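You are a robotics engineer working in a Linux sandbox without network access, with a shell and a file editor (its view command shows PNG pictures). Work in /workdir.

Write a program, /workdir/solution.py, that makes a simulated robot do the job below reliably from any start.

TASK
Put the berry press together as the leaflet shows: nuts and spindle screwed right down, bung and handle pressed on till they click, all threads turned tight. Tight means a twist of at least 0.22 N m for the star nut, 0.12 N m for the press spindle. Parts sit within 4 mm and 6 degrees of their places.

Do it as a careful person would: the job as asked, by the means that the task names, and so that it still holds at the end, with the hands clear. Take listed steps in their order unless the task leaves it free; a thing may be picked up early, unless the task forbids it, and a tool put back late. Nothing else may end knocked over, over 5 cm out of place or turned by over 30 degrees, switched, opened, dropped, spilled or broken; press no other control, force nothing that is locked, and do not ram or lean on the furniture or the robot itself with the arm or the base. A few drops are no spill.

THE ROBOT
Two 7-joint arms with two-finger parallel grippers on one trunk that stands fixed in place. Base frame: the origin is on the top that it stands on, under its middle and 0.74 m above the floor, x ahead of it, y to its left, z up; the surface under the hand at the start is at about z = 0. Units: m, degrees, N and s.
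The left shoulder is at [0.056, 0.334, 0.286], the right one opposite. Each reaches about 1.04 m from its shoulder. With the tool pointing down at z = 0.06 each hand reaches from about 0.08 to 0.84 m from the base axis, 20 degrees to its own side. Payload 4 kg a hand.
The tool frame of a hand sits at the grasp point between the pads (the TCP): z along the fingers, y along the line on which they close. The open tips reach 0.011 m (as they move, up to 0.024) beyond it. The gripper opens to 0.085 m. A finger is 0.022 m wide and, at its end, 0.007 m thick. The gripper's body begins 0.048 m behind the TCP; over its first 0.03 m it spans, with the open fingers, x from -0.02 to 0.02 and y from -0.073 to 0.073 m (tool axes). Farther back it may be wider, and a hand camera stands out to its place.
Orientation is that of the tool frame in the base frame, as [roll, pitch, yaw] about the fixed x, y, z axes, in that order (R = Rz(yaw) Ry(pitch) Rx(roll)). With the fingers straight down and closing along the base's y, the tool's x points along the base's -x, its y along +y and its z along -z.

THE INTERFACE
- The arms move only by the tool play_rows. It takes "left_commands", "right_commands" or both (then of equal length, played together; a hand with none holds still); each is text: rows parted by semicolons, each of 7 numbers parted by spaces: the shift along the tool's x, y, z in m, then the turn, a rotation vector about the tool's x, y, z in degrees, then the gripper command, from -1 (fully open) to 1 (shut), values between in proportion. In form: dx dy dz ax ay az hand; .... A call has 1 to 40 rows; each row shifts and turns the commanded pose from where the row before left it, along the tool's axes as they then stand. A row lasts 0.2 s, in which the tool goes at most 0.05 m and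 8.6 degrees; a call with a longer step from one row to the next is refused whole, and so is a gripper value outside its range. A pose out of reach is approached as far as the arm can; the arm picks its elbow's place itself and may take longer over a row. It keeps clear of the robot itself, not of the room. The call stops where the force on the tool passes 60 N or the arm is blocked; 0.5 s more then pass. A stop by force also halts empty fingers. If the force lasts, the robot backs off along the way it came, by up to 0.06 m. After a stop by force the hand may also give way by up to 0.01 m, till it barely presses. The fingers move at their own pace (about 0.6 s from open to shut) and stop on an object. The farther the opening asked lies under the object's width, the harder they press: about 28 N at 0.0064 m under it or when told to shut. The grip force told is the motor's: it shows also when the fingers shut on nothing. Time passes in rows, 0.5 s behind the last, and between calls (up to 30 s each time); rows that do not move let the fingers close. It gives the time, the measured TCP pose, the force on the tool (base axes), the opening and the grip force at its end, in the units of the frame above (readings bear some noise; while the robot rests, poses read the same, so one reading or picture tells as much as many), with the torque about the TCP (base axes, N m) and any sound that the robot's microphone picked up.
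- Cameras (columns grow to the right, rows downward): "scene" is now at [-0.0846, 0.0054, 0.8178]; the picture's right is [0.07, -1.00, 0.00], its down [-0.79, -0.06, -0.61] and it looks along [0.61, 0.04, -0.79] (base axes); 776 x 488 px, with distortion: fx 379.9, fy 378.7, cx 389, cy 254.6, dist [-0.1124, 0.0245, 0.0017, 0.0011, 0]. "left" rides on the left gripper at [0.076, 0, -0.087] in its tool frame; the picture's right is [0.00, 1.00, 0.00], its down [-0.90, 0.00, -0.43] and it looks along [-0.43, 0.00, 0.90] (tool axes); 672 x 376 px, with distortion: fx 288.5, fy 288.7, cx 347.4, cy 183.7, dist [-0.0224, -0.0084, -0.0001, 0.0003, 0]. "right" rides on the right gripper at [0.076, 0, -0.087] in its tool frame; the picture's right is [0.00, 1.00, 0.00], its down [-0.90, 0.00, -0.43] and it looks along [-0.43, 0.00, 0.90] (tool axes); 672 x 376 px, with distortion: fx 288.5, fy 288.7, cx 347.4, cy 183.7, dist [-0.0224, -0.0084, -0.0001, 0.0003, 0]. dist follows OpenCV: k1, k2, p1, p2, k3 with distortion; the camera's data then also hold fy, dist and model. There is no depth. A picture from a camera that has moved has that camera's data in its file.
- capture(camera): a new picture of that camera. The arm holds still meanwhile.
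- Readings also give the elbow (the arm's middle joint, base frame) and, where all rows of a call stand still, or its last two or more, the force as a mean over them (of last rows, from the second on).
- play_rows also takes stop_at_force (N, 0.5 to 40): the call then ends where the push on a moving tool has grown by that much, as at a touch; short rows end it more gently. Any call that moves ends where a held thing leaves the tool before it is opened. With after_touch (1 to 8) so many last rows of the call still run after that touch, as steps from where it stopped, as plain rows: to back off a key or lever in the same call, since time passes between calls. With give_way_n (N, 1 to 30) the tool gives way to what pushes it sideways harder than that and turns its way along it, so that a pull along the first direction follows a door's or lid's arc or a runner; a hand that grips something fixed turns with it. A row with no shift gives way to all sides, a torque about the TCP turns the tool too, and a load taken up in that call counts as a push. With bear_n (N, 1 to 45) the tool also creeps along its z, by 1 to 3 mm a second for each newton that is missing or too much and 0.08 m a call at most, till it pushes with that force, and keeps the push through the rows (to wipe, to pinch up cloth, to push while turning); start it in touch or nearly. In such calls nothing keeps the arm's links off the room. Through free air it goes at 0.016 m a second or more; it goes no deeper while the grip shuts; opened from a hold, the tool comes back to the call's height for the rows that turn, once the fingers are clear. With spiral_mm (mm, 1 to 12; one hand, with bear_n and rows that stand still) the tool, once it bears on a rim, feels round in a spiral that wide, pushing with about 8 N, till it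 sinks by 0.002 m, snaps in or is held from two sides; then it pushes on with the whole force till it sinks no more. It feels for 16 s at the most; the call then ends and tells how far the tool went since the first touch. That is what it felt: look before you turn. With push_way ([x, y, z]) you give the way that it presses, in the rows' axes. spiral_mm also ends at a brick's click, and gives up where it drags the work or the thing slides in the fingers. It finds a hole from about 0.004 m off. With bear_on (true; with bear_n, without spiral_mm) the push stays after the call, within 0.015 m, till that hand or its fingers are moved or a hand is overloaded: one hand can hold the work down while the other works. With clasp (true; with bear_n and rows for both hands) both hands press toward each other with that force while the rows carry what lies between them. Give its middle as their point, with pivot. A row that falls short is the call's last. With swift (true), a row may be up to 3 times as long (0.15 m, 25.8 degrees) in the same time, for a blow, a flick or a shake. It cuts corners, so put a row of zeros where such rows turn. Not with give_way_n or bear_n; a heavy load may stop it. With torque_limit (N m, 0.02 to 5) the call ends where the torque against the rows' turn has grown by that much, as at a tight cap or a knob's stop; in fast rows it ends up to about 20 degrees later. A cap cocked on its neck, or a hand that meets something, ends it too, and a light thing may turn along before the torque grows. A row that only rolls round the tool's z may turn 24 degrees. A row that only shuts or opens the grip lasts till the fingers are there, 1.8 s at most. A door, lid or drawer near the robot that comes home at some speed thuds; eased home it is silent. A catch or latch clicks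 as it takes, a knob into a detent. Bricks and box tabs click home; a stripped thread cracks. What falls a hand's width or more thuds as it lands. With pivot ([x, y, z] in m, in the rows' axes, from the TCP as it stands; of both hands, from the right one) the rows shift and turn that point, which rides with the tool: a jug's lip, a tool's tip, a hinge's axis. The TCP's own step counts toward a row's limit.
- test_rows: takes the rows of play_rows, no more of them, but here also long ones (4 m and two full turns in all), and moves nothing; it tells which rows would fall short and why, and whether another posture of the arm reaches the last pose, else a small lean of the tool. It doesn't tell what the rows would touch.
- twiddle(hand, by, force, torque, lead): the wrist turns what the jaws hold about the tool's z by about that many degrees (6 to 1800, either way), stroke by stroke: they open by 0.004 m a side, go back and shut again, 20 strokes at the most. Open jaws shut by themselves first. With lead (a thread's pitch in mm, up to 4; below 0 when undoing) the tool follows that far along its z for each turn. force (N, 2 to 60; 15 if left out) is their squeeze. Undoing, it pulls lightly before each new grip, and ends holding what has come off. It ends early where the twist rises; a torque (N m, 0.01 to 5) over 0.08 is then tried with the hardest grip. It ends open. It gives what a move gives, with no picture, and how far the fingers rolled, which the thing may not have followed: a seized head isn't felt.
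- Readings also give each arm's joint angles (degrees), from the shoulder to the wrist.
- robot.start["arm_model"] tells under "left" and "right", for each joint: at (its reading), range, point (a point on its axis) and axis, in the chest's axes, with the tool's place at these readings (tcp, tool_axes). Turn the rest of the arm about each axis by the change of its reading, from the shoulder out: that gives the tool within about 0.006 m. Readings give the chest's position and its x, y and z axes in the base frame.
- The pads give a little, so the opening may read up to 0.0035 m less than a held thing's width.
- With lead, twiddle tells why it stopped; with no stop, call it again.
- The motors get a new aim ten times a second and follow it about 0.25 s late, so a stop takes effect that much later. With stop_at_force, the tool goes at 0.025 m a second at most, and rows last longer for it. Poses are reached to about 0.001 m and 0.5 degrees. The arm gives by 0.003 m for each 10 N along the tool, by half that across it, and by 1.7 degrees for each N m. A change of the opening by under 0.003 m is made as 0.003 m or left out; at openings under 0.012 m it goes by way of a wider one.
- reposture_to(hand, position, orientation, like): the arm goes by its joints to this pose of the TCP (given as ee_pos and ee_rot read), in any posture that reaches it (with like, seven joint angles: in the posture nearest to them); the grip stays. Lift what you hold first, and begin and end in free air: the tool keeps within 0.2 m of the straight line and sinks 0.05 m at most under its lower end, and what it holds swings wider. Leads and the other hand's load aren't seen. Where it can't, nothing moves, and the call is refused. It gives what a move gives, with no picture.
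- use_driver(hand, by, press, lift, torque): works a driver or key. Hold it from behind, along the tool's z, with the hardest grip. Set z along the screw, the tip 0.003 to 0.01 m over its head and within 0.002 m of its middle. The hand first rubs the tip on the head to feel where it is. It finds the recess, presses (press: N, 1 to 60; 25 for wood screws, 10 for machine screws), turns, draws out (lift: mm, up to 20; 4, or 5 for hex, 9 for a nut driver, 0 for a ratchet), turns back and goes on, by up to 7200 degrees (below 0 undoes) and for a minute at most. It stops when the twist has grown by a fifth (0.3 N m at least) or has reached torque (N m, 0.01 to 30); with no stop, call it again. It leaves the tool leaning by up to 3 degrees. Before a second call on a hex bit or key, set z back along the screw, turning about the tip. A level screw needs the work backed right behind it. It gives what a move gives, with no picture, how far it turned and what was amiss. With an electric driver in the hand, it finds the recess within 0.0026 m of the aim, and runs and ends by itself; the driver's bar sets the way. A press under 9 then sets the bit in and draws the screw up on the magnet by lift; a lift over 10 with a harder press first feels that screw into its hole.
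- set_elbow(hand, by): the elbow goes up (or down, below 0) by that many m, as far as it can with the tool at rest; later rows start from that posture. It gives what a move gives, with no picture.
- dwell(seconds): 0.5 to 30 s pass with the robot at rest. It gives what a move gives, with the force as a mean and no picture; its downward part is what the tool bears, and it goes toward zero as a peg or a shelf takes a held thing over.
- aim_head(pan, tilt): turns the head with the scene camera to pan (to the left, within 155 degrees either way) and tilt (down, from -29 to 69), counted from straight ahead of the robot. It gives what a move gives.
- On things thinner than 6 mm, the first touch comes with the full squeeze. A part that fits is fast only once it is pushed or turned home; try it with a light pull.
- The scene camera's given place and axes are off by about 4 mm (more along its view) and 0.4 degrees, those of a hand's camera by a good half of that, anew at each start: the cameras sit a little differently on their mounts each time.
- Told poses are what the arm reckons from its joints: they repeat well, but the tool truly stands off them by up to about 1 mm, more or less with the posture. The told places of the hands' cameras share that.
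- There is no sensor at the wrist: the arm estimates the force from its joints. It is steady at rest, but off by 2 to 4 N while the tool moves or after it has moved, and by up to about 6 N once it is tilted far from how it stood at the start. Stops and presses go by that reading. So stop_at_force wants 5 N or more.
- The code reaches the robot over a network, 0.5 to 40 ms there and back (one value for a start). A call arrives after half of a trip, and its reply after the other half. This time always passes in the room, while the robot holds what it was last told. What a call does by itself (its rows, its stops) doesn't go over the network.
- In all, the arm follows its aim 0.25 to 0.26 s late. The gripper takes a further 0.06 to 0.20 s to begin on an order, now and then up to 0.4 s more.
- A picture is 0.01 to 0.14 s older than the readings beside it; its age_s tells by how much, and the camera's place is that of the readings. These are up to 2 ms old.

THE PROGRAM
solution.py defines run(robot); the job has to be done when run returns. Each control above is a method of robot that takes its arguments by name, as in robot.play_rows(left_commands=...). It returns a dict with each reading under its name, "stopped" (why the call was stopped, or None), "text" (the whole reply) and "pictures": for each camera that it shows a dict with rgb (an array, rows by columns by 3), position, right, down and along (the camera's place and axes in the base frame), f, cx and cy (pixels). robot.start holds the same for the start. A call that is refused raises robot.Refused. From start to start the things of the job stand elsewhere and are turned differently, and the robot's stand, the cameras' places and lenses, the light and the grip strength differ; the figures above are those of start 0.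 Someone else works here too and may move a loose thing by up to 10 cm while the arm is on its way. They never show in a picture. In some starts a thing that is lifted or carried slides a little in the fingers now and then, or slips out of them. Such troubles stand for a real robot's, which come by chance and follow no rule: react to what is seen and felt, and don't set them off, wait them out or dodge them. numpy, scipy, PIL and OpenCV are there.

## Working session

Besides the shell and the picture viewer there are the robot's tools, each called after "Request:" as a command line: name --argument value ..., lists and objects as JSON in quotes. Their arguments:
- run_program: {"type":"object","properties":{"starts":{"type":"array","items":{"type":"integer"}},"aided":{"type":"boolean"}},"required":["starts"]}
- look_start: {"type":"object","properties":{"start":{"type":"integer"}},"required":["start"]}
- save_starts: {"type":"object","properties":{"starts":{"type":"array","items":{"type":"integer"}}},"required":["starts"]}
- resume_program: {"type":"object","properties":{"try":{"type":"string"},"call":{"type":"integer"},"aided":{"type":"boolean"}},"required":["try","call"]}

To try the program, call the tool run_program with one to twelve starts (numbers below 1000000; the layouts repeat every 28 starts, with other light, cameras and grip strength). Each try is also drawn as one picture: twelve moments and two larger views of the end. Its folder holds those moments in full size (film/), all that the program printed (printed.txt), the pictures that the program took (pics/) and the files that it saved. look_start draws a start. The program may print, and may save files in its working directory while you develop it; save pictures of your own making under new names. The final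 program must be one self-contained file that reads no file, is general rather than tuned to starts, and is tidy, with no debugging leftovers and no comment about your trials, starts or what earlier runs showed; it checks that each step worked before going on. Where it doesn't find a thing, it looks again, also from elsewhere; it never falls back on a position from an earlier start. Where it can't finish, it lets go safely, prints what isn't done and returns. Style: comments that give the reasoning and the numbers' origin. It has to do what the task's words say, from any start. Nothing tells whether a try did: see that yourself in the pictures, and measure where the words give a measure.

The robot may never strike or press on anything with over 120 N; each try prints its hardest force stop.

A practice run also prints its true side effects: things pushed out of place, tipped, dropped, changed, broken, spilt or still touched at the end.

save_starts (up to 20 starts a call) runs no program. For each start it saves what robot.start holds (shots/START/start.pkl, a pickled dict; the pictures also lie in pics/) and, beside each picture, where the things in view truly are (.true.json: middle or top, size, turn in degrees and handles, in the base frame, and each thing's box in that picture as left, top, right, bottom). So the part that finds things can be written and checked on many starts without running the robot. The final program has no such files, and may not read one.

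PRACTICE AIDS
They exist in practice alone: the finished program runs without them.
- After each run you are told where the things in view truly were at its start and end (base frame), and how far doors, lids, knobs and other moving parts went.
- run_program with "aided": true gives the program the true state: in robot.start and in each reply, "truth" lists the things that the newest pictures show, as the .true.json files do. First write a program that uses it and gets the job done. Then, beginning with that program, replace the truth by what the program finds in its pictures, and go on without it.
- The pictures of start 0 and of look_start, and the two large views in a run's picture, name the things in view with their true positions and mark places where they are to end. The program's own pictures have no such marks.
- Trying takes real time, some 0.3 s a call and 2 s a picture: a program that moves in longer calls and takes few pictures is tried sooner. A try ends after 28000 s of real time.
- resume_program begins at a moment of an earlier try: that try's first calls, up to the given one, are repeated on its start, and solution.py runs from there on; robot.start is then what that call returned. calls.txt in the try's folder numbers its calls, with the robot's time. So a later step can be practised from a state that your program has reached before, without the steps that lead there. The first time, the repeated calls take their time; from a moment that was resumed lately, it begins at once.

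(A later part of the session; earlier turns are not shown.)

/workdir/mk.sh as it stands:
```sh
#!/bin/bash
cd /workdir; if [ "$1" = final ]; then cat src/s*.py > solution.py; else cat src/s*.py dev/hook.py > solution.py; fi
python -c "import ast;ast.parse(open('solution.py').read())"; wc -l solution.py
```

```bash
cd /workdir && ./mk.sh final && grep -n -i -E "truth|pickle|open\(|imwrite|debug|trial|start [0-9]|hook|TODO" solution.py | head; sed -n 1,450p solution.py
```

```text
1958 solution.py
1533:        self.todo = [Part("bung", BUNG, press, OUTLET[:2] / MM, 28, 35, 42, lean=0, snaps=True),
1580:        if thing in self.todo and norm((thing.home() - hint)[:2]) < 0.12:  # it may have fallen into its seat
1635:        for thing in sorted(self.todo + holders, key=lambda thing: order.index(thing.kind)):
1639:            if self.find(thing, sites) or thing in self.todo and self.locate(thing, hint, 4):
1951:        while job.todo:
1952:            job.install(job.todo[0])
1953:            del job.todo[0]
1956:        print(f"Stopped: {reason}. Not fitted: {', '.join(part.name for part in job.todo)}.")
"""Puts the berry press together, in the order of its leaflet.

Every thing has a small solid model. The hand cameras place the models by their edges and colours;
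grips, handovers and arm paths are then planned against those models. Each step is checked by feel
(depth, snap, twist) and by a picture, and is tried again if it has failed.
Lengths are metres and angles degrees, except in the models, which are written in millimetres.
"""
import collections
import contextlib
import copy
import functools
import itertools
import math

import cv2
import numpy as np
from scipy.sparse.csgraph import dijkstra
from scipy.spatial.transform import Rotation

MM = 0.001
X, Y, Z = EYE = np.eye(3)


# ---------------------------------------------------------------------------------------------------
# Geometry. A pose is a 4 x 4 matrix; most helpers also take stacks of them.

def norm(v):
    return np.linalg.norm(v, axis=-1)


def unit(v):
    v = np.asarray(v, float)
    return v / np.maximum(norm(v), 1e-12)[..., None]


def turn(axis, degrees):
    """Rotation matrices about one unit axis (Rodrigues' formula)."""
    a, K = np.radians(degrees)[..., None, None], np.cross(EYE, axis)
    return EYE + np.sin(a) * K + (1 - np.cos(a)) * (K @ K)


def pose(R=EYE, p=(0, 0, 0)):
    R, p = np.asarray(R, float), np.asarray(p, float)
    T = np.zeros(np.broadcast_shapes(R.shape[:-2], p.shape[:-1]) + (4, 4))
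    T[..., :3, :3], T[..., :3, 3], T[..., 3, 3] = R, p, 1
    return T


def inverse(T):
    back = np.swapaxes(T[..., :3, :3], -1, -2)
    return pose(back, -(back @ T[..., :3, 3:])[..., 0])


def apply(T, points):
    return points @ np.swapaxes(T[..., :3, :3], -1, -2) + T[..., None, :3, 3]


def shifted(T, by):
    return pose(p=by) @ T


def nudge(v):
    """The pose of a shift v[:3] and a rotation vector v[3:] in radians."""
    return pose(Rotation.from_rotvec(v[3:]).as_matrix(), v[:3])


def angle(a, b):
    return np.degrees(np.arccos(np.clip((unit(a) * unit(b)).sum(-1), -1, 1)))


def swing(a, b):
    """The smallest rotation that takes direction a to direction b."""
    axis = np.cross(a, b)
    return turn(unit(axis if norm(axis) > 1e-9 else np.cross(a, (0.6, 0.8, 0))), angle(a, b))


def between(A, B, shares):
    """Poses on the straight line from A to B."""
    way = Rotation.from_matrix(A[:3, :3].T @ B[:3, :3]).as_rotvec()
    return pose(A[:3, :3] @ Rotation.from_rotvec(np.outer(shares, way)).as_matrix(),
                A[:3, 3] + np.outer(shares, B[:3, 3] - A[:3, 3]))


def ring(count):
    """Level unit vectors, evenly spread."""
    a = np.linspace(0, 2 * np.pi, count, endpoint=False)
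    return np.c_[np.cos(a), np.sin(a), np.zeros(count)]


def box(x0, x1, y0, y1):
    return [(x0, y0), (x1, y0), (x1, y1), (x0, y1)]


def bounds(points):
    columns = points.reshape(-1, 3).T.copy()
    return columns.min(1), columns.max(1)


class Solid:
    """A cone frustum (radius r, or r to r1) or a prism (outline), from z0 to z1, in mm.

    It may have a round bore; `at` and `axes` place it in its thing. `rims` and `sides` say which of
    its edges show in a picture, and `colour` names its paint (None: bare steel, which mirrors).
    """

    def __init__(self, z0, z1, r=None, r1=None, outline=None, bore=0, at=(0, 0, 0), axes=EYE,
                 rims=(0, 1), sides=True, colour=None):
        self.z, self.bore, self.T = np.array([z0, z1]) * MM, bore * MM, pose(axes, np.array(at) * MM)
        self.rims, self.sides, self.colour, self.round = rims, sides, colour, outline is None
        if self.round:
            self.r = np.array([r, r1 or r]) * MM
        else:
            self.corners = np.c_[outline, np.zeros(len(outline))] * MM
            self.normals = unit(np.cross(np.roll(self.corners, -1, 0) - self.corners, Z))
            self.normals *= np.sign((self.corners[0] - self.corners.mean(0)) @ self.normals[0])
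            self.offsets = (self.normals @ self.corners.T).max(1)  # for distances, hollows are filled in

    def moved(self, T):
        solid = copy.copy(self)
        solid.T = T @ self.T
        return solid

    def distance(self, points):
        """Signed distance of points from the surface, below 0 inside."""
        p = (points - self.T[:3, 3]) @ self.T[:3, :3]
        z, radius = p[..., 2], np.hypot(p[..., 0], p[..., 1])
        if self.round:
            side = radius - np.interp(z, self.z, self.r)
        else:
            side = np.max([p @ normal - offset for normal, offset in zip(self.normals, self.offsets)], 0)
        if self.bore:
            side = np.maximum(side, self.bore - radius)
        end = np.maximum(self.z[0] - z, z - self.z[1])
        return np.where((side > 0) & (end > 0), np.hypot(side, end), np.maximum(side, end))

    @staticmethod
    def line(a, b, step):
        """Points about `step` apart on a line, and its direction at each; likewise `circle` and `rim`."""
        count = max(1, round(norm(b - a) / step))
        return a + np.outer((np.arange(count) + 0.5) / count, b - a), np.tile(unit(b - a), (count, 1))

    @staticmethod
    def circle(r, z, step):
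        spokes = ring(max(12, round(2 * np.pi * r / step)))
        return spokes * r + z * Z, np.cross(Z, spokes)

    def rim(self, z, step):
        if self.round:
            return [self.circle(np.interp(z, self.z, self.r), z, step)]
        corners = self.corners + z * Z
        return [self.line(a, b, step) for a, b in zip(corners, np.roll(corners, -1, 0))]

    def edges(self, eye, step):
        """Points on the rims and on the contour as seen from `eye`, and the edges' directions there."""
        found = [(np.zeros((0, 3)), np.zeros((0, 3)))]
        for z in self.z[list(self.rims)]:
            found += self.rim(z, step) + ([self.circle(self.bore, z, step)] if self.bore else [])
        eye = (eye - self.T[:3, 3]) @ self.T[:3, :3] * (1, 1, 0)
        if self.sides and self.round and norm(eye) > 1.2 * self.r[0]:
            grazing = math.degrees(math.acos(self.r[0] / norm(eye)))
            for spoke in turn(Z, (-grazing, grazing)) @ unit(eye):
                found.append(self.line(*(np.outer(self.r, spoke) + np.outer(self.z, Z)), step))
        elif self.sides and not self.round:
            facing = self.normals @ eye > self.offsets
            for corner in self.corners[facing != np.roll(facing, 1)]:
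                found.append(self.line(*(corner + np.outer(self.z, Z)), step))
        points, directions = map(np.concatenate, zip(*found))
        return apply(self.T, points), directions @ self.T[:3, :3].T

    def surface(self, step):
        """Points about `step` apart all over the outside, and in a bore that a finger can enter."""
        layers = []
        for z in np.linspace(*self.z, math.ceil(np.ptp(self.z) / step) + 1):
            layers += [points for points, _ in self.rim(z, step)] + ([] if self.round else [self.corners + z * Z])
            layers += [self.circle(self.bore, z, step)[0]] if self.bore > 0.02 else []
        low, high = bounds(np.concatenate(layers))
        spans = (np.linspace(a, b, math.ceil((b - a) / step) + 1)[1:-1] for a, b in zip(low[:2], high[:2]))
        ends = apply(self.T, np.array(list(itertools.product(*spans, self.z))).reshape(-1, 3))
        return np.r_[apply(self.T, np.concatenate(layers)), ends[self.distance(ends) < 1e-6]]


class Shape:
    """A union of solids. `step` (mm) is the spacing of its edge points; if it is `dark`, the inner ones hardly show."""

    def __init__(self, solids, step=2, dark=False):
        self.solids, self.step, self.dark = solids, step * MM, dark
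        surfaces = [solid.surface(max(0.006, 2 * self.step)) for solid in solids]
        self.points, self.bounds = np.concatenate(surfaces), [bounds(points) for points in surfaces]
        self.low, self.high = bounds(self.points)
        self.middle, self.size = (self.low + self.high) / 2, norm(self.high - self.low)

    def distance(self, points, far=1.0):
        """Signed distance of points from the shape; those beyond `far` just get that value."""
        within = np.abs(points - self.middle) < self.high - self.middle + far
        near = within[..., 0] & within[..., 1] & within[..., 2]
        result = np.full(near.shape, far)
        if near.any():
            points = points[near]
            low, high = bounds(points)
            close = [solid for solid, (a, b) in zip(self.solids, self.bounds) if min(*(high - a), *(b - low)) > -far]
            result[near] = np.min([result[near]] + [solid.distance(points) for solid in close], 0)
        return result

    def hides(self, points, eye, margin=-0.2 * MM):
        """Whether the shape, grown by `margin`, stands between points and the eye. Rays are probed for 0.4 m."""
        reach = np.r_[0, np.geomspace(1, 40, 20), 47:400:7] * MM
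        reach = np.minimum(reach, norm(eye - points)[:, None] - 0.045)  # the camera's own housing doesn't count
        rays = points[:, None] + unit(eye - points)[:, None] * reach[..., None]
        return (self.distance(rays, 2 * abs(margin)) < margin).any(1)

    def edges(self, eye):
        """The edge points that show from `eye`, and the edges' directions there."""
        points, directions = map(np.concatenate, zip(*[s.edges(eye, self.step) for s in self.solids]))
        shown = ~self.hides(points, eye)
        if self.dark:  # only every third point is kept of those that have the thing itself behind them
            shown &= ~self.hides(points, 2 * points - eye) | (np.arange(len(points)) % 3 == 0)
        return points[shown], directions[shown]


# ---------------------------------------------------------------------------------------------------
# The things. Each is drawn as it sits in the finished press, with its origin in the middle of its
# underside. The sizes are measured from close pictures.

ACROSS = np.c_[Y, Z, X]  # axes of a solid that is drawn in the y-z plane and runs along x
ROUND = turn(Z, np.arange(0, 360, 10))
HALF_TURN = turn(Z, (0, 180))


class Kind:
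    """What is known of a sort of thing beforehand.

    spins: the turns about its z that leave it unchanged; reversible: it may also be turned end over end.
    rests: the tilts about its x at which it can lie. grain: the spacing, in mm, of the places tried in a search.
    clear: the support (see there) that it gets in good pictures; mirroring and rounded edges lower it.
    holds: where it can be pinched (see Hold). feels: its solids as the fingers feel them, if unlike its looks.
    """

    def __init__(self, solids, spins=EYE[None], reversible=False, rests=(0,), grain=3, step=2, colour=None,
                 clear=0.5, holds=(), feels=None, dark=False):
        self.shape, self.spins, self.rests, self.grain = Shape(solids, step, dark), spins, rests, grain * MM
        self.colour, self.clear, self.holds = colour, clear, holds
        if feels:
            self.shape.points = Shape(feels, step).points
        self.symmetries = pose(spins)
        if reversible:
            self.symmetries = np.r_[self.symmetries, self.symmetries @ pose(turn(X, 180), Z * self.shape.high[2])]
        painted = np.concatenate([s.surface(self.shape.size / 25) for s in solids if s.colour == colour])
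        self.painted = painted[np.linspace(0, len(painted) - 1, 41).astype(int)].clip(min=(-1, -1, 0))

    def lying(self, R):
        """The poses with rotations R that have the middle over the origin and the lowest point at z = 0."""
        shift = -(R @ self.shape.middle)
        shift[..., 2] = -(R[..., 2, :] @ self.shape.points.clip(min=(-1, -1, 0)).T).min(-1)  # clipped for BOARD
        return pose(R, shift)

    def attitudes(self):
        """Every rest at every heading, so close that the ends move by two grains; those that look alike once."""
        headings = turn(Z, np.linspace(0, 360, 4 * math.ceil(np.pi * self.shape.size / self.grain / 8), endpoint=False))
        kept = np.zeros((0, 3, 3))
        for R in (headings @ turn(X, self.rests)[:, None]).reshape(-1, 3, 3):
            if len(self.spins) == len(ROUND):
                alike = angle((R @ self.symmetries[:, :3, 2:3])[:, None, :, 0], kept[:, :, 2]) < 1
            else:
                alike = np.einsum("sij,kij->sk", R @ self.symmetries[:, :3, :3], kept) > 2.9997
            if not alike.any():
                kept = np.r_[kept, R[None]]
        return self.lying(kept)


# A line from a to b (mm) that the pads can pinch, the way they close, the width there, and a cost if it is shaky.
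Hold = collections.namedtuple("Hold", "a b way width cost", defaults=[0])


def upright(z0, z1, width, y=0, cost=0):
    """A hold along the z axis, or beside it."""
    return Hold((0, y, z0), (0, y, z1), Y, width, cost)


ROD = 0.085  # the rods stand this far to either side of the tub's middle
OUTLET = np.array([0, -0.077, 0])
TABLE = Kind([Solid(-500, 0, outline=box(-2000, 2000, -2000, 2000))], step=500)
# A board is drawn on into the table, so that a thing sunk in it is plainly inside.
BOARD = Kind([Solid(-20, 9, outline=box(-150, 150, -145, 145), rims=(1,), sides=False, colour="green")], HALF_TURN,
             grain=12, step=10, colour="green")
FOOT = [(107, 71), (-107, 71), (-107, -50), (-30, -94), (30, -94), (107, -50)]
BASE = Kind([Solid(0, 17, outline=FOOT, colour="red"),
             Solid(18, 42, 65.2, bore=61.4), Solid(18, 22, 62, rims=(), sides=False),  # the tub and its floor
             Solid(18, 41.6, 13, bore=5.9, at=OUTLET / MM),  # the bung's socket
             Solid(88, 110, 5, at=(0, 0, 26), axes=turn(X, 90), rims=(1,)),  # the spout
             *(Solid(18, 177, 4.8, at=(side * ROD / MM, 0, 0)) for side in (1, -1))], grain=8, step=4, colour="red")
LEAFLET = Kind([Solid(-210, 210, outline=[(-93, 5), (-89, 3), (61, 263), (57, 265)], axes=ACROSS, colour="grey"),
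                Solid(0, 4, outline=box(-210, 210, -96, 96), rims=(1,), colour="grey"),
                Solid(-130, 130, outline=[(-85, 5), (60, 5), (46, 225), (44, 225)], axes=ACROSS, rims=(), sides=False)],
               grain=14, step=12, colour="grey")
TALL_HOLDER = Kind([Solid(0, 30, 15, bore=6.5, colour="wood")], ROUND, colour="wood", clear=0.6)
LOW_HOLDER = Kind([Solid(0, 13, 13, bore=6.5, colour="wood")], ROUND, colour="wood", clear=0.6)
PEG = Kind([Solid(0, 32, 5)], ROUND)  # a sleeve stands on one

BUNG = Kind([Solid(0, 14, 5.2, 6, colour="yellow"), Solid(14, 17, 9.2, colour="yellow"),
             Solid(17, 36, 7.9, colour="yellow")],
            ROUND, rests=(94, 0, 180), grain=2.5, step=1.5, colour="yellow", clear=0.32,
            holds=[upright(18, 36, 16), upright(0, 13, 12, cost=20), Hold((-5, 0, 18), (5, 0, 18), Z, 36)])
PLATE = Kind([Solid(0, 6, 58.3, colour="grey"), Solid(6, 10, 42, 39.6, colour="grey"),
              Solid(10, 30, 11, colour="grey")],
             ROUND, rests=(0, 153), grain=5, step=3, colour="grey", clear=0.7,
             holds=[upright(11, 30, 22), Hold((44, 0, 3), (58, 0, 3), Z, 6)])
BASKET = Kind([Solid(0, 85, 50.8, bore=43.2, colour="wood"), Solid(10, 22, 52, bore=50), Solid(63, 75, 52, bore=50)],
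              ROUND, reversible=True, rests=(0, 90), grain=4, step=3, colour="wood", clear=0.43,
              holds=[upright(56, 85, 10.4, y=47)])
RAM = Kind([Solid(0, 10, 41.5, colour="wood"), Solid(10, 91, 12, colour="wood")],
           ROUND, rests=(0, 110), grain=4, step=3, colour="wood", clear=0.65, holds=[upright(30, 91, 24)])
SLEEVE = Kind([Solid(0, 132, 9.5, bore=5.4)],
              ROUND, reversible=True, rests=(90, 0), clear=0.55, holds=[upright(50, 132, 19)])
YOKE = Kind([Solid(0, 15.5, outline=box(-102, 102, -15, 15), colour="red"), Solid(16, 22, 13, bore=6.1),
             *(Solid(0, 15.6, 5.5, at=(side * ROD / MM, 0, 0), sides=False) for side in (1, -1))],  # the holes' rims
            HALF_TURN, rests=(0, 90, 180), grain=5, step=3, colour="red", clear=0.68,
            holds=[Hold((-45, 0, 8), (45, 0, 8), Y, 30), Hold((20, 0, 8), (60, 0, 8), Z, 16)])
# The jaws stop at 32 mm on a nut's six lobes and at 37 mm between them, as they would on a plain hexagon.
STAR = ring(36)[:, :2] * (17.25 - 1.25 * np.cos(np.radians(60 * np.arange(36))))[:, None]
NUT = Kind([Solid(0, 8, 10, bore=4.3, colour="grey"), Solid(8, 22, outline=STAR, bore=4.1, colour="grey")],
           turn(Z, np.arange(0, 360, 60)), rests=(0, 52, 90, 180), step=1.5, colour="grey", clear=0.47, dark=True,
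           feels=[Solid(0, 8, 10), Solid(8, 22, outline=18.4 * ring(6)[:, :2])],
           holds=[upright(8, 22, 32), Hold((-8, 0, 11), (8, 0, 11), Z, 22), Hold((0, 0, 8), (0, 0, 22), X, 37, 25)])
SPINDLE = Kind([Solid(0, 60, 5.5, colour="grey"), Solid(60, 76, 14.4, colour="grey"),
                Solid(76, 92, 4.6, colour="grey")],
               ROUND, rests=(82, 0), step=1.5, colour="grey", clear=0.32,
               holds=[upright(60, 76, 29), upright(8, 58, 12)])
HANDLE = Kind([Solid(0, 14, 11.7, bore=5.2, rims=(0,), colour="grey"), Solid(14, 24, 11.7, rims=(1,), colour="grey"),
               *(Solid(a, b, r, at=(0, 0, 14), axes=ACROSS, rims=rims, colour="grey")
                 for a, b, r, rims in ((-38, 38, 4.8, ()), (-52, -38, 7.7, (0, 1)), (38, 52, 7.7, (0, 1))))],
              HALF_TURN, rests=(0, 180, 90, 45, 135), grain=4, step=1.5, colour="grey", clear=0.43, dark=True,
              holds=[*(Hold((0, 0, 8), (0, 0, 24), way, 24) for way in turn(Z, (0, -25, 25)) @ Y),
                     Hold((0, 0, 0), (0, 0, 8), X, 24),
                     *(Hold((38, 0, 14), (52, 0, 14), way, 16) for way in turn(X, range(0, 180, 10)) @ Y)])


# ---------------------------------------------------------------------------------------------------
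# The robot's own shape and kinematics.

OPEN = 0.085
SPARE = 0.011  # the fingers open this much wider than a part
DOWN = np.diag([-1.0, 1.0, -1.0])  # fingers straight down, camera looking along the base's x
# The hand camera's nominal mount, as the task gives it: 25.5 degrees off the fingers' direction.
MOUNT = pose(turn(Y, -25.47) @ turn(Z, 90), (0.0757, 0, -0.0867))


def tip(gap):
    """How far the finger tips reach past the TCP: they swing on 57 mm links, 11 mm open to 24 mm shut."""
    return math.sqrt(0.057 ** 2 - (gap / 2 - 0.0055) ** 2) - 0.033


@functools.lru_cache(None)
def gripper(gap_mm):
    """The hand at an opening, in the tool frame: (the two fingers, all that is behind them)."""
    half, end = gap_mm / 2, tip(gap_mm * MM) / MM
    knuckle = np.interp(gap_mm, (0, 85), (62, 69)), np.interp(gap_mm, (0, 85), (-64, -87))
    pad = [(half, end), (half + 7, end), (half + 7, end - 37.5), (half, end - 37.5)]
    finger = box(half + 7, half + 14, end - 45, end - 6)
    links = [(half + 3, end - 39), (half + 15, end - 35), (half + 32, end - 47), knuckle, (38, -93), (5, -80)]
    fingers = [Solid(-11, 11, outline=np.multiply(o, (s, 1)), axes=ACROSS) for o in (pad, finger) for s in (1, -1)]
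    body = [Solid(-19.5, 19.5, outline=np.multiply(links, (s, 1)), axes=ACROSS) for s in (1, -1)]
    body += [Solid(-70, -48, outline=box(-20, 20, -20, 20)), Solid(-140, -70, 40), Solid(-260, -140, 47),
             Solid(-105, -70, outline=box(40, 94, -16, 16)),  # the camera
             Solid(-115, -80, outline=box(-60, -35, -17, 17)), Solid(-170, -140, outline=box(30, 75, -47, 47))]
    return Shape(fingers, 2), Shape(body, 6)


def hand_at(gap):
    return gripper(round(min(max(gap, 0), OPEN) / MM))


class Arm:
    """Kinematics of one 7-joint arm, for stacks of postures."""

    RADIUS = 0.06  # of the links at their thickest, the joints

    def __init__(self, start, side):
        model, chest = start["arm_model"][side], np.array(start["chest position"])
        self.at, self.range = np.array(model["at"]), np.array(model["range"])
        self.pivots, self.axes = np.array(model["point"]) + chest, unit(model["axis"])
        self.tool = pose(Rotation.from_matrix(np.array(model["tool_axes"]).T).as_matrix(), model["tcp"] + chest)
        # With all joints at 0 the arm stands straight up: that gives its lengths and each joint's sense.
        places, tools, axes = (v[0] for v in self.forward(np.zeros((1, 7))))
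        self.shoulder = np.r_[places[0, :2], places[1, 2]]
        self.upper, self.fore, self.hand = np.diff(np.r_[places[1::2, 2], tools[2, 3]])
        self.sense = np.sign([axis @ way for axis, way in zip(axes, (Z, Y, Z, Y, Z, Y, Z))])
        self.upright, self.outward = tools[:3, :3], np.sign(self.shoulder[1])

    def forward(self, q):
        """The joints' places, the tool's pose and the joints' axes."""
        T, places, axes = np.tile(np.eye(4), (len(q), 1, 1)), [], []
        for pivot, axis, change in zip(self.pivots, self.axes, (q - self.at).T):
            places.append(T[:, :3, :3] @ pivot + T[:, :3, 3])
            axes.append(T[:, :3, :3] @ axis)
            R = turn(axis, change)
            T = T @ pose(R, pivot - R @ pivot)
        return np.stack(places, 1), T @ self.tool, np.stack(axes, 1)

    def ideal(self, T, swivel, flip):
        """Joint angles of an arm without sideways offsets. Swivel 0 is elbow up, above 0 it goes outward."""
        wrist = T[:, :3, 3] - self.hand * T[:, :3, 2] - self.shoulder
        span, way = norm(wrist), unit(wrist)
        bend = np.degrees(np.arccos(np.clip(
            (span ** 2 - self.upper ** 2 - self.fore ** 2) / (2 * self.upper * self.fore), -1, 1)))
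        along = np.minimum((self.upper ** 2 - self.fore ** 2 + span ** 2) / (2 * span), self.upper - 1e-6)
        up, a = unit(Z - way * way[:, 2:]), np.radians(swivel)[:, None]
        elbow = along[:, None] * way + np.sqrt(self.upper ** 2 - along ** 2)[:, None] * (
            np.cos(a) * up + np.sin(a) * np.cross(up, way) * self.outward)

        def bearing(v):
            return np.degrees(np.arctan2(v[:, 1], v[:, 0]))

        pan, lift = bearing(elbow), angle(elbow, Z)
        R = turn(Z, pan) @ turn(Y, lift)
        roll = bearing(np.einsum("nji,nj->ni", R, wrist - elbow))
        W = np.swapaxes(R @ turn(Z, roll) @ turn(Y, bend), 1, 2) @ T[:, :3, :3] @ self.upright.T
        return np.c_[pan, lift, roll, bend, bearing(W[:, :, 2] * flip[:, None]), angle(W[:, :, 2], Z) * flip,
                     bearing(W[:, 2] * (-1, 1, 1) * flip[:, None])] * self.sense

    def solve(self, T, swivel, flip):
        """Joint angles for poses. A second pass makes up for the real links' offsets of a few mm."""
        miss = T[:, :3, 3] - self.forward(self.ideal(T, swivel, flip))[1][:, :3, 3]
        return self.ideal(shifted(T, miss), swivel, flip)

    def strain(self, q):
        """A cost that grows near the joints' ends and the stretched elbow; infinite within 8 degrees of them."""
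        room = np.minimum(q - self.range[:, 0], self.range[:, 1] - q)
        return np.where(room.min(-1) < 8, np.inf, (np.maximum(0, 35 - room) ** 2).sum(-1) / 10)

    def postures(self, T):
        """For each pose a choice of postures, and a cost of each that favours a high elbow and a bent wrist."""
        swivel = np.array([-15, 5, 25, 45, 65])
        q = self.solve(np.repeat(T, 5, 0), np.tile(swivel, len(T)), np.ones(5 * len(T))).reshape(len(T), 5, 7)
        return q, self.strain(q) + 1.5 * np.abs(swivel - 10) + 4 * np.maximum(0, 25 - np.abs(q[..., 5]))

    def follow(self, q, T):
        """The postures at poses T if the arm goes there from posture q with its elbow kept as it is."""
        _, elbow, wrist = self.forward(q[None])[0][0, 1::2] - self.shoulder
        way = unit(wrist)
        up = unit(Z - way * way[2])
        swivel = math.degrees(math.atan2(elbow @ np.cross(up, way) * self.outward, elbow @ up))
        return self.solve(T, np.full(len(T), swivel), np.full(len(T), np.sign(q[5] * self.sense[5])))

    def spine(self, q):
        """Points along the upper arm (but for the shoulder, which stays where it is), the forearm and the wrist."""
        shoulder, elbow, wrist, flange = np.moveaxis(self.forward(q)[0][:, (1, 3, 5, 6), None], 1, 0)
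        share = np.linspace(0.125, 1, 8)[:, None]
        return np.concatenate([shoulder + share[2:] * (elbow - shoulder), elbow + share * (wrist - elbow),
                               wrist + share[2:6:2] * (flange - wrist)], 1)
```

```bash
cd /workdir && sed -n 451,860p solution.py
```

```text
# ---------------------------------------------------------------------------------------------------
# Seeing.

# Paints as (ln R/G, ln B/G), which doesn't change with the brightness. Glare turns red into pink.
PAINTS = {"green": [(0.0, -0.2)], "grey": [(0.11, -0.11), (0.18, -0.16)],
          "wood": [(0.24, -0.36), (0.38, -0.46), (0.5, -0.6)], "red": [(0.33, -0.1), (0.6, -0.13), (1.0, -0.2)],
          "yellow": [(0.33, -0.9), (0.37, -1.3)]}
FINGER_PAINT = 0.154, -0.147  # in the same light


def sample(image, uv):
    """The image's values at pixel places, interpolated; 0 outside."""
    places = uv.reshape(-1, 2).astype(np.float32)
    rows = np.resize(places, (len(places) // 1024 + 1, 1024, 2))  # remap takes no more than 32767 rows
    values = cv2.remap(image, rows, None, cv2.INTER_LINEAR)
    return values.reshape((-1,) + image.shape[2:])[:len(places)].reshape(uv.shape[:-1] + image.shape[2:])


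class View:
    """One picture, freed of its lens distortion, and where it was taken."""

    def __init__(self, picture, hand=None):
        # cx and cy count from the first pixel's corner, OpenCV from its middle.
        self.K = np.array([[picture["f"], 0, picture["cx"] - 0.5], [0, picture["fy"], picture["cy"] - 0.5], [0, 0, 1]])
        size = picture["rgb"].shape[1::-1]
        maps = cv2.initUndistortRectifyMap(self.K, np.array(picture["dist"], float), None, self.K, size, cv2.CV_32FC1)
        self.rgb = cv2.remap(picture["rgb"], *maps, cv2.INTER_CUBIC, borderMode=cv2.BORDER_REPLICATE)
        self.hand, self.own, self.cache = hand, [], {}
        self.free = np.zeros(size[::-1], np.uint8)  # the pixels that aren't taken up by the hand itself
        self.free[2:-2, 2:-2] = 1
        if hand is None:
            axes = Rotation.from_matrix(np.c_[picture["right"], picture["down"], picture["along"]])
            self.tool = pose(axes.as_matrix(), picture["position"])
            return
        self.tool = hand.T
        self.own = hand.shapes()
        for solid in (s for shape, _ in self.own for s in shape.solids):
            local = apply(inverse(hand.mount), solid.surface(0.02))
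            if local[:, 2].min() > 0.01:
                cv2.fillConvexPoly(self.free, cv2.convexHull(self.pixels(local).astype(np.int32)), 0)
        self.free = cv2.erode(self.free, np.ones((5, 5), np.uint8))

    @property
    def T(self):
        return self.tool @ self.hand.mount if self.hand else self.tool

    def pixels(self, local):
        """Where points given in the camera's frame show."""
        return local[..., :2] / np.maximum(local[..., 2:], 1e-3) * self.K.diagonal()[:2] + self.K[:2, 2]

    def project(self, points):
        return self.pixels(apply(inverse(self.T), points))

    def across(self, local, directions):
        """Unit vectors in the picture at right angles to edges given in the camera's frame."""
        return unit(self.pixels(local + 1e-4 * directions) - self.pixels(local))[..., ::-1] * (-1, 1)

    def cached(self, key, make):
        if key not in self.cache:
            self.cache[key] = make()
        return self.cache[key]

    @property
    def tone(self):
        """The picture with its shadows lifted a little, since the fingers and several parts are black."""
        return self.cached("tone", lambda: cv2.GaussianBlur(255 * (self.rgb / np.float32(255)) ** 0.7, (0, 0), 0.6))

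    def grain(self, blur):
        """Per pixel (cos 2a, sin 2a, free) of the gradient's direction a, fading to 0 where there is no edge."""
        def make():
            dx, dy = (cv2.Sobel(self.tone, cv2.CV_32F, *order) / 8 for order in ((1, 0), (0, 1)))
            xx, yy, xy = (cv2.GaussianBlur((a * b).sum(2), (0, 0), blur) for a, b in ((dx, dx), (dy, dy), (dx, dy)))
            total = xx + yy + 25 / math.sqrt(blur)  # the picture's noise gives about a fifth of this
            return np.dstack([(xx - yy) / total, 2 * xy / total, np.ones_like(xx)]) * self.free[..., None]
        return self.cached(("grain", blur), make)

    def paint(self, colour):
        """Per pixel, how likely it has that paint."""
        def make():
            logs = np.log(cv2.GaussianBlur(self.rgb.astype(np.float32), (0, 0), 0.8) + 2)
            hues = logs[..., ::2] - logs[..., 1:2]
            if self.hand:  # the fingers show the colour cast; as they also mirror what is near, they count only in part
                fingers = hues[8:-8, 8:-8][self.free[8:-8, 8:-8] == 0]
                hues = hues - 0.6 * np.clip(np.median(fingers, 0) - FINGER_PAINT, -0.14, 0.14).astype(np.float32)
            u, v = hues[..., 0], hues[..., 1]
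            odds = {name: sum(((u - a) ** 2 + (v - b) ** 2 + 0.004) ** -3 for a, b in shades)
                    for name, shades in PAINTS.items()}
            return odds[colour] / sum(odds.values()) * self.free
        return self.cached(colour, make)

    def nearest_edges(self, uv, across, reach):
        """For each place, how far along `across` the likeliest edge lies (px), and a weight for it."""
        offsets = np.arange(-2 * reach - 2, 2 * reach + 3) / 2
        along = across[:, ::-1] * (-1, 1)
        strips = (uv[:, None, None] + across[:, None, None] * offsets[:, None, None]
                  + along[:, None, None] * np.array([-1.5, -0.5, 0.5, 1.5])[:, None])
        profile = sample(self.tone, strips).mean(2)
        slope = norm(profile[:, 2:] - profile[:, :-2])
        before, here, after = slope[:, :-2], slope[:, 1:-1], slope[:, 2:]
        nearness = np.exp(-0.5 * (offsets[2:-2] / (0.6 * reach)) ** 2)
        merit = (here >= before) * (here > after) * here / (here + 15) * nearness  # a step of 15 is a plain edge
        best = np.arange(len(uv)), merit.argmax(1)
        before, here, after = before[best], here[best], after[best]
        vertex = np.clip(0.25 * (before - after) / np.minimum(before - 2 * here + after, -1e-6), -0.25, 0.25)
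        return offsets[2:-2][best[1]] + vertex, (merit[best] > 0) * here ** 2 / (here ** 2 + 100)

    def edges(self, shape, T, others=()):
        """The edges of a shape at pose T that this picture shows, in the shape's frame."""
        points, directions = shape.edges(apply(inverse(T), self.T[:3, 3])[0])
        uv = self.project(apply(T, points))
        shown, own = ((uv > 6) & (uv < np.subtract(self.free.shape[::-1], 7))).all(1), self.own
        if norm(apply(T, shape.middle)[0] - self.tool[:3, 3]) > shape.size / 2 + 0.03:  # it lies beyond the fingers
            shown, own = shown & (sample(self.free, uv) > 0), []
        for other, at in [*own, *others]:
            local = inverse(at)
            shown[shown] = ~other.hides(apply(local @ T, points[shown]), apply(local, self.T[:3, 3])[0], 1.0 * MM)
        return points[shown], directions[shown]


def align(sights, spread, start=np.zeros(6), reaches=(6, 4, 3, 2, 2)):
    """The small shift and turn (see nudge) that lays model edges on those of the pictures.

    A sight is (view, A, points, directions), where A takes the nudged points into the camera's frame.
    `spread` is the error expected beforehand in each of the six. Edges are sought ever closer (`reaches`, px).
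    """
    v = np.array(start, float)
    for reach in reaches:
        rows, wanted, weights = [np.zeros((0, 6))], [[]], [[]]
        for view, A, points, directions in (s for s in sights if len(s[2])):
            moved = apply(nudge(v), points)
            local = apply(A, moved)
            uv, across = view.pixels(local), view.across(local, directions @ (A @ nudge(v))[:3, :3].T)
            offset, weight = view.nearest_edges(uv, across, reach)
            pull = across * view.K.diagonal()[:2] / local[:, 2:]
            pull = np.c_[pull, -(pull * local[:, :2]).sum(1) / local[:, 2]] @ A[:3, :3]
            rows.append(np.c_[pull, np.cross(moved - v[:3], pull)])
            wanted.append(offset)
            weights.append(weight / max(4, len(weight) / 40))  # the points of an edge share their errors
        J, wanted, weights = map(np.concatenate, (rows, wanted, weights))
        change = np.zeros(6)
        for scale in (1.0, 0.4, 0.3, 0.3):  # Cauchy weights leave out stray edges
            w = weights / (1 + ((wanted - J @ change) / (scale * reach)) ** 2)
            change = np.linalg.solve(J.T * w @ J + np.diag(spread ** -2.0), J.T * w @ wanted - v / spread ** 2)
        v += change
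    return v


def spread_of(shift_mm, turn_degrees):
    return np.r_[np.broadcast_to(shift_mm, 3) * MM, np.radians(np.broadcast_to(turn_degrees, 3))]


def refine(shape, T, views, spread, others=(), reaches=(6, 4, 3, 2, 2), frame=None):
    """The pose near T that fits the pictures best. `spread` counts in `frame`, else level about the shape's middle."""
    frame = pose(p=apply(T, shape.middle)[0]) if frame is None else frame
    inner, sights = inverse(frame) @ T, []
    for view in views:
        points, directions = view.edges(shape, T, others)
        sights.append((view, inverse(view.T) @ frame, apply(inner, points), directions @ inner[:3, :3].T))
    return frame @ nudge(align(sights, spread, reaches=reaches)) @ inner


def agreement(grain, across):
    """1 where the picture has an edge that runs as the model's does, 0 on plain or cluttered ground."""
    return grain[..., 0] * (across[..., 0] ** 2 - across[..., 1] ** 2) + grain[..., 1] * 2 * across.prod(-1)


def balance(offsets, across):
    """Weights for edge points that favour rare directions, so that one long straight edge proves little."""
    outward = across * np.sign((offsets * across).sum(1))[:, None]
    crowd = np.exp(8 * (outward @ outward.T - 1)).sum(1) ** -0.7
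    return crowd / crowd.mean()


def paint_factor(kind, T, views):
    """For poses T, 1 where most of the thing's body shows its paint, down to 0.2 where none does."""
    if not kind.colour:
        return np.ones(T.shape[:-2])
    places = [view.project(apply(T, kind.painted)) for view in views]
    painted = sum(sample(view.paint(kind.colour), uv).sum(-1) for view, uv in zip(views, places))
    seen = sum(sample(view.free, uv).sum(-1) for view, uv in zip(views, places))
    return np.minimum(1, 0.2 + 1.3 * (painted + 1) / (seen + 2))


def support(thing, T, views, others=(), least=0):
    """How well the pictures bear out a thing at pose T: about 1 where it is, and under 0.5 elsewhere.

    If fewer than `least` edge points are in sight, the missing ones count against it.
    """
    total, counts = 0.0, []
    for view in views:
        points, directions = view.edges(thing.shape, T, others)
        counts.append(len(points))
        if len(points):
            A = inverse(view.T) @ T
            local = apply(A, points)
            uv, across = view.pixels(local), view.across(local, directions @ A[:3, :3].T)
            offset, _ = view.nearest_edges(uv, across, 2)
            found = agreement(sample(view.grain(0.8), uv + across * offset[:, None]), across)
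            total += found / (1 + (offset / 1.2) ** 4) @ balance(uv - uv.mean(0), across)  # good to about a pixel
    count = max(sum(counts), 1.6 * max(counts) * (len(views) > 1), least) + 20  # one picture out of several proves less
    return total / count * paint_factor(thing.kind, T, views) / thing.kind.clear


# Directions for which outlines are kept, about 13 degrees apart: a spiral round the sphere by the golden angle.
BEARINGS = (turn(Z, 137.508 * np.arange(240)) @ turn(Y, np.degrees(np.arccos(np.linspace(-0.996, 0.996, 240))))) @ Z


@functools.lru_cache(None)
def outline(kind, bearing):
    """48 of the edge points that show from one of the BEARINGS, with their directions."""
    shape, way = kind.shape, BEARINGS[bearing]
    edges = np.stack(shape.edges(shape.middle + way * max(0.35, 2 * shape.size)))
    share = balance(edges[0] - shape.middle, unit(np.cross(edges[1], way))).cumsum()
    return edges[:, np.searchsorted(share, (np.arange(48) + 0.5) / 48 * share[-1])]


def candidates(kind, views, spots, attitudes, count):
    """The poses, some mm or a turn apart, whose outline fits the pictures best with the thing on one of `spots`."""
    shape, found = kind.shape, []
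    cells = np.floor(spots[:, :2] / max(0.06, 8 * kind.grain))
    for cell in np.unique(cells, axis=0):
        here = spots[(cells == cell).all(1)]
        total, seen = 0, 20.0 * len(views)  # so that what shows in few of the pictures counts for less
        for view in views:
            A = inverse(view.T) @ shifted(attitudes, here.mean(0))
            bearings = (inverse(A)[:, :3, 3] - shape.middle) @ BEARINGS.T
            points, directions = np.stack([outline(kind, b) for b in bearings.argmax(1)], 1)
            local = apply(A, points)
            across = view.across(local, directions @ np.swapaxes(A[:, :3, :3], 1, 2))
            moves = (here - here.mean(0)) @ view.T[:3, :3]
            blur = round(0.45 * kind.grain * view.K[0, 0] / norm(local.mean((0, 1))))
            grain = sample(view.grain(min(max(blur, 1), 5)), view.pixels(local + moves[:, None, None]))
            total, seen = total + agreement(grain, across).sum(-1), seen + grain[..., 2].sum(-1)
        scores = total / seen
        i, j = np.unravel_index(np.argsort(-scores, axis=None)[:300], scores.shape)
        poses = shifted(attitudes[j], here[i])
        found += zip(scores[i, j] * paint_factor(kind, poses, views), poses)
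    kept = []
    for _, T in sorted(found, key=lambda f: -f[0]):
        if len(kept) < count and all(apart(kind, T, other) > 3 * kind.grain for other in kept):
            kept.append(T)
    return kept


def apart(kind, A, B):
    """How far the thing's corners move between two poses, its symmetries aside."""
    corners = np.array(list(itertools.product(*zip(kind.shape.low, kind.shape.high))))
    return norm(apply(A @ kind.symmetries, corners) - apply(B, corners)).max(1).min()


def pad_edges():
    """The edges of the open pads that their own camera sees, in the tool frame (measured from its pictures)."""
    lines = [((8.9, 43.7, 12), (8.9, 48.7, 12)), ((7.2, 42.7, 12), (-6.8, 42.7, 12)),
             ((-10.6, 42.7, 2), (-10.6, 42.7, -21)), ((11, 44.7, -25.3), (11, 48.7, -25.3)),
             ((11, 49.7, 2), (11, 49.7, -23))]
    found = [Solid.line(*(np.array(ends) * (1, side, 1) * MM), 1.2 * MM) for ends in lines for side in (1, -1)]
    return [np.concatenate(part) for part in zip(*found)]


def fit_mount(views, things=()):
    """Where a hand's camera truly sits: by the open pads in its pictures, and by things whose places are known."""
    mount, (points, directions) = views[0].hand.mount, pad_edges()
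    A, start = inverse(MOUNT), np.zeros(6)
    if things:
        change = inverse(mount) @ MOUNT
        start = np.r_[change[:3, 3], Rotation.from_matrix(change[:3, :3]).as_rotvec()]
    points, directions = apply(A, points), directions @ A[:3, :3].T
    if not things:  # the camera may be some mm off, which is more than the edges lie apart
        shifts = np.mgrid[-5:5.1:0.5, -5:5.1:0.5, -4:4.1:2].reshape(3, -1).T * MM
        uv, across = views[0].pixels(points + shifts[:, None]), views[0].across(points, directions)
        slope = norm(np.mean([sample(view.tone, uv + across) - sample(view.tone, uv - across) for view in views], 0))
        start[:3] = shifts[(slope / (slope + 20)).sum(1).argmax()]
    sights = [(view, np.eye(4), points, directions) for view in views]
    for view, thing in itertools.product(views, things):
        points, directions = view.edges(thing.shape, thing.T)
        B = A @ inverse(view.tool) @ thing.T
        sights.append((view, np.eye(4), apply(B, points), directions @ B[:3, :3].T))
    return MOUNT @ inverse(nudge(align(sights, spread_of(2, 0.25), start, (3, 2, 2))))


# ---------------------------------------------------------------------------------------------------
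# The room as far as it is known, and a hand that moves in it.

class Trouble(Exception):
    """A step has failed, but may be tried again."""


class Slid(Trouble):
    """A part sits otherwise in the fingers than was planned for."""


class Missing(Exception):
    """There is no use in trying again."""


class Thing:
    def __init__(self, name, kind, T=None):
        self.name, self.kind, self.shape = name, kind, kind.shape
        self.T = T  # its pose while it is known to lie somewhere

    def distance(self, points, far):
        return self.shape.distance(apply(inverse(self.T), points), far)

    def middle(self):
        return apply(self.T, self.shape.middle)[0]


class Part(Thing):
    """A thing that is to be fitted to the press, over the point `place` (mm) of its base.

    The heights (mm) are those of its underside, found by touch: `seat` when it is home, `touch` where a light push
    takes it, `entry` where it would stand if it missed its hole or rod. `lean` is how far from upright the hand may
    be. A screw has a `lead` (mm a turn) and is tightened to `twist` (N m); a push fit `snaps`.
    """

    def __init__(self, name, kind, press, place, seat, touch, entry, lean=30, lead=0, twist=0, snaps=False):
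        super().__init__(name, kind)
        self.press, self.seat = press, pose(p=np.array([*place, seat]) * MM)
        self.touch, self.entry = (touch - seat) * MM, (entry - seat) * MM
        self.lean, self.lead, self.twist, self.snaps = lean, lead, twist, snaps
        self.last = None  # where it was last known to be
        self.clicked = False  # a push fit does so only once
        self.tried = []  # the hands and their orientations with which it has been grasped

    def home(self):
        """Where its middle is to be."""
        return apply(self.press.T @ self.seat, self.shape.middle)[0]

    def above(self):
        """How far over its seat it clears the whole press."""
        return self.press.shape.high[2] + 0.02 - self.seat[2, 3]

    def offset(self, T):
        """How far a pose is from the seat: sideways, upward, and in degrees of tilt."""
        poses = inverse(self.press.T @ self.seat) @ T @ self.kind.symmetries
        nearest = poses[poses[:, 2, 2].argmax()]
        return norm(nearest[:2, 3]), nearest[2, 3], angle(nearest[:3, 2], Z)


class Room:
    """The known things. Off the work area other furniture may stand, so the arms stay high there."""

    FAR = 0.03  # clearances are not told apart beyond this
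    HIGH = 0.52  # taller than kitchen utensils on a neighbouring table
    LEVEL = -0.001  # the table's height as the cameras see it

    def __init__(self):
        self.ground, self.things, self.hands = [Thing("table", TABLE, pose(p=Z * self.LEVEL))], [], []
        self.press = Thing("base", BASE)  # its shape grows as parts are fitted
        self.unknown = 0.27  # the height up to which things may stand that aren't found yet: the leaflet's at first
        self.top = self.area = Solid(-1e3, 1e3, outline=box(-300, 950, -680, 680))

    def placed(self, but=()):
        return [thing for thing in self.ground + self.things if thing.T is not None and thing not in but]

    def in_sight(self, *but):
        """What may hide a thing from a camera, as (shape, pose)."""
        return [(thing.shape, thing.T) for thing in self.placed([*but, *self.ground])]

    def gap(self, points, far, things):
        """Distance of points from the nearest of the things, up to `far`."""
        result = np.full(points.shape[:-1], far)
        low, high = bounds(points) if points.size else (0, 0)
        for thing in things:
            if norm(thing.middle() - thing.middle().clip(low, high)) < thing.shape.size / 2 + far:
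                result = np.minimum(result, thing.distance(points, far))
        return result

    def bears(self, thing, T):
        """Whether a thing could lie at T: on something, and not in anything."""
        points = apply(T, thing.shape.points)
        if thing.kind is BOARD:
            return all(other.distance(points, 0.01).min() > -0.006 for other in self.placed([thing, self.ground[0]])
                       if other.kind is BOARD)
        gaps = self.gap(points, 0.01, self.placed([thing]))
        return abs(gaps.min()) < 0.0045 and (gaps[points[:, 2] > points[:, 2].min() + 0.005] < 0.0005).mean() < 0.2

    def mark_area(self):
        """Between the things there surely is table. The work area takes in the shoulders too, and 0.17 m for a hand."""
        def hull(points):
            outline = cv2.convexHull(points[..., :2].reshape(-1, 2).astype(np.float32))
            return Solid(-1e3, 1e3, outline=cv2.approxPolyDP(outline, 0.005, True)[:, 0] / MM)

        self.top = hull(np.concatenate([apply(thing.T, thing.shape.points) for thing in self.placed(self.ground[:1])]))
        points = [self.top.corners] + [hand.arm.shoulder + np.r_[0.18 * ring(8), [0.4 * X]] for hand in self.hands]
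        self.area = hull(np.concatenate(points)[:, None] + 0.17 * ring(8))

    def risk(self, points):
        """How bad it is if a part falls there: the higher, the farther it bounces, off the table or into the press."""
        height = points[..., 2].clip(0)
        edge = np.clip(1 + self.top.distance(points) / (0.05 + 0.5 * height), 0, 2.5) ** 2
        return 2 * height + edge + 0.6 * (norm((points - self.press.T[:3, 3])[..., :2]) < 0.11)

    def distance(self, points, far, but=()):
        outside = np.maximum(-self.area.distance(points), points[..., 2] - self.HIGH)
        return np.min([outside, points[..., 2] - self.unknown, self.gap(points, far, self.placed(but))], 0)


def rows_along(path):
    """The rows of shifts and turns that lead from each of the poses to the next."""
    steps = inverse(path[:-1]) @ path[1:]
    return np.c_[steps[:, :3, 3], Rotation.from_matrix(steps[:, :3, :3]).as_rotvec(degrees=True)]


class Hand:
    def __init__(self, robot, room, side):
        self.robot, self.room, self.side, self.arm = robot, room, side, Arm(robot.start, side)
        self.mount = MOUNT  # refined in the survey
```

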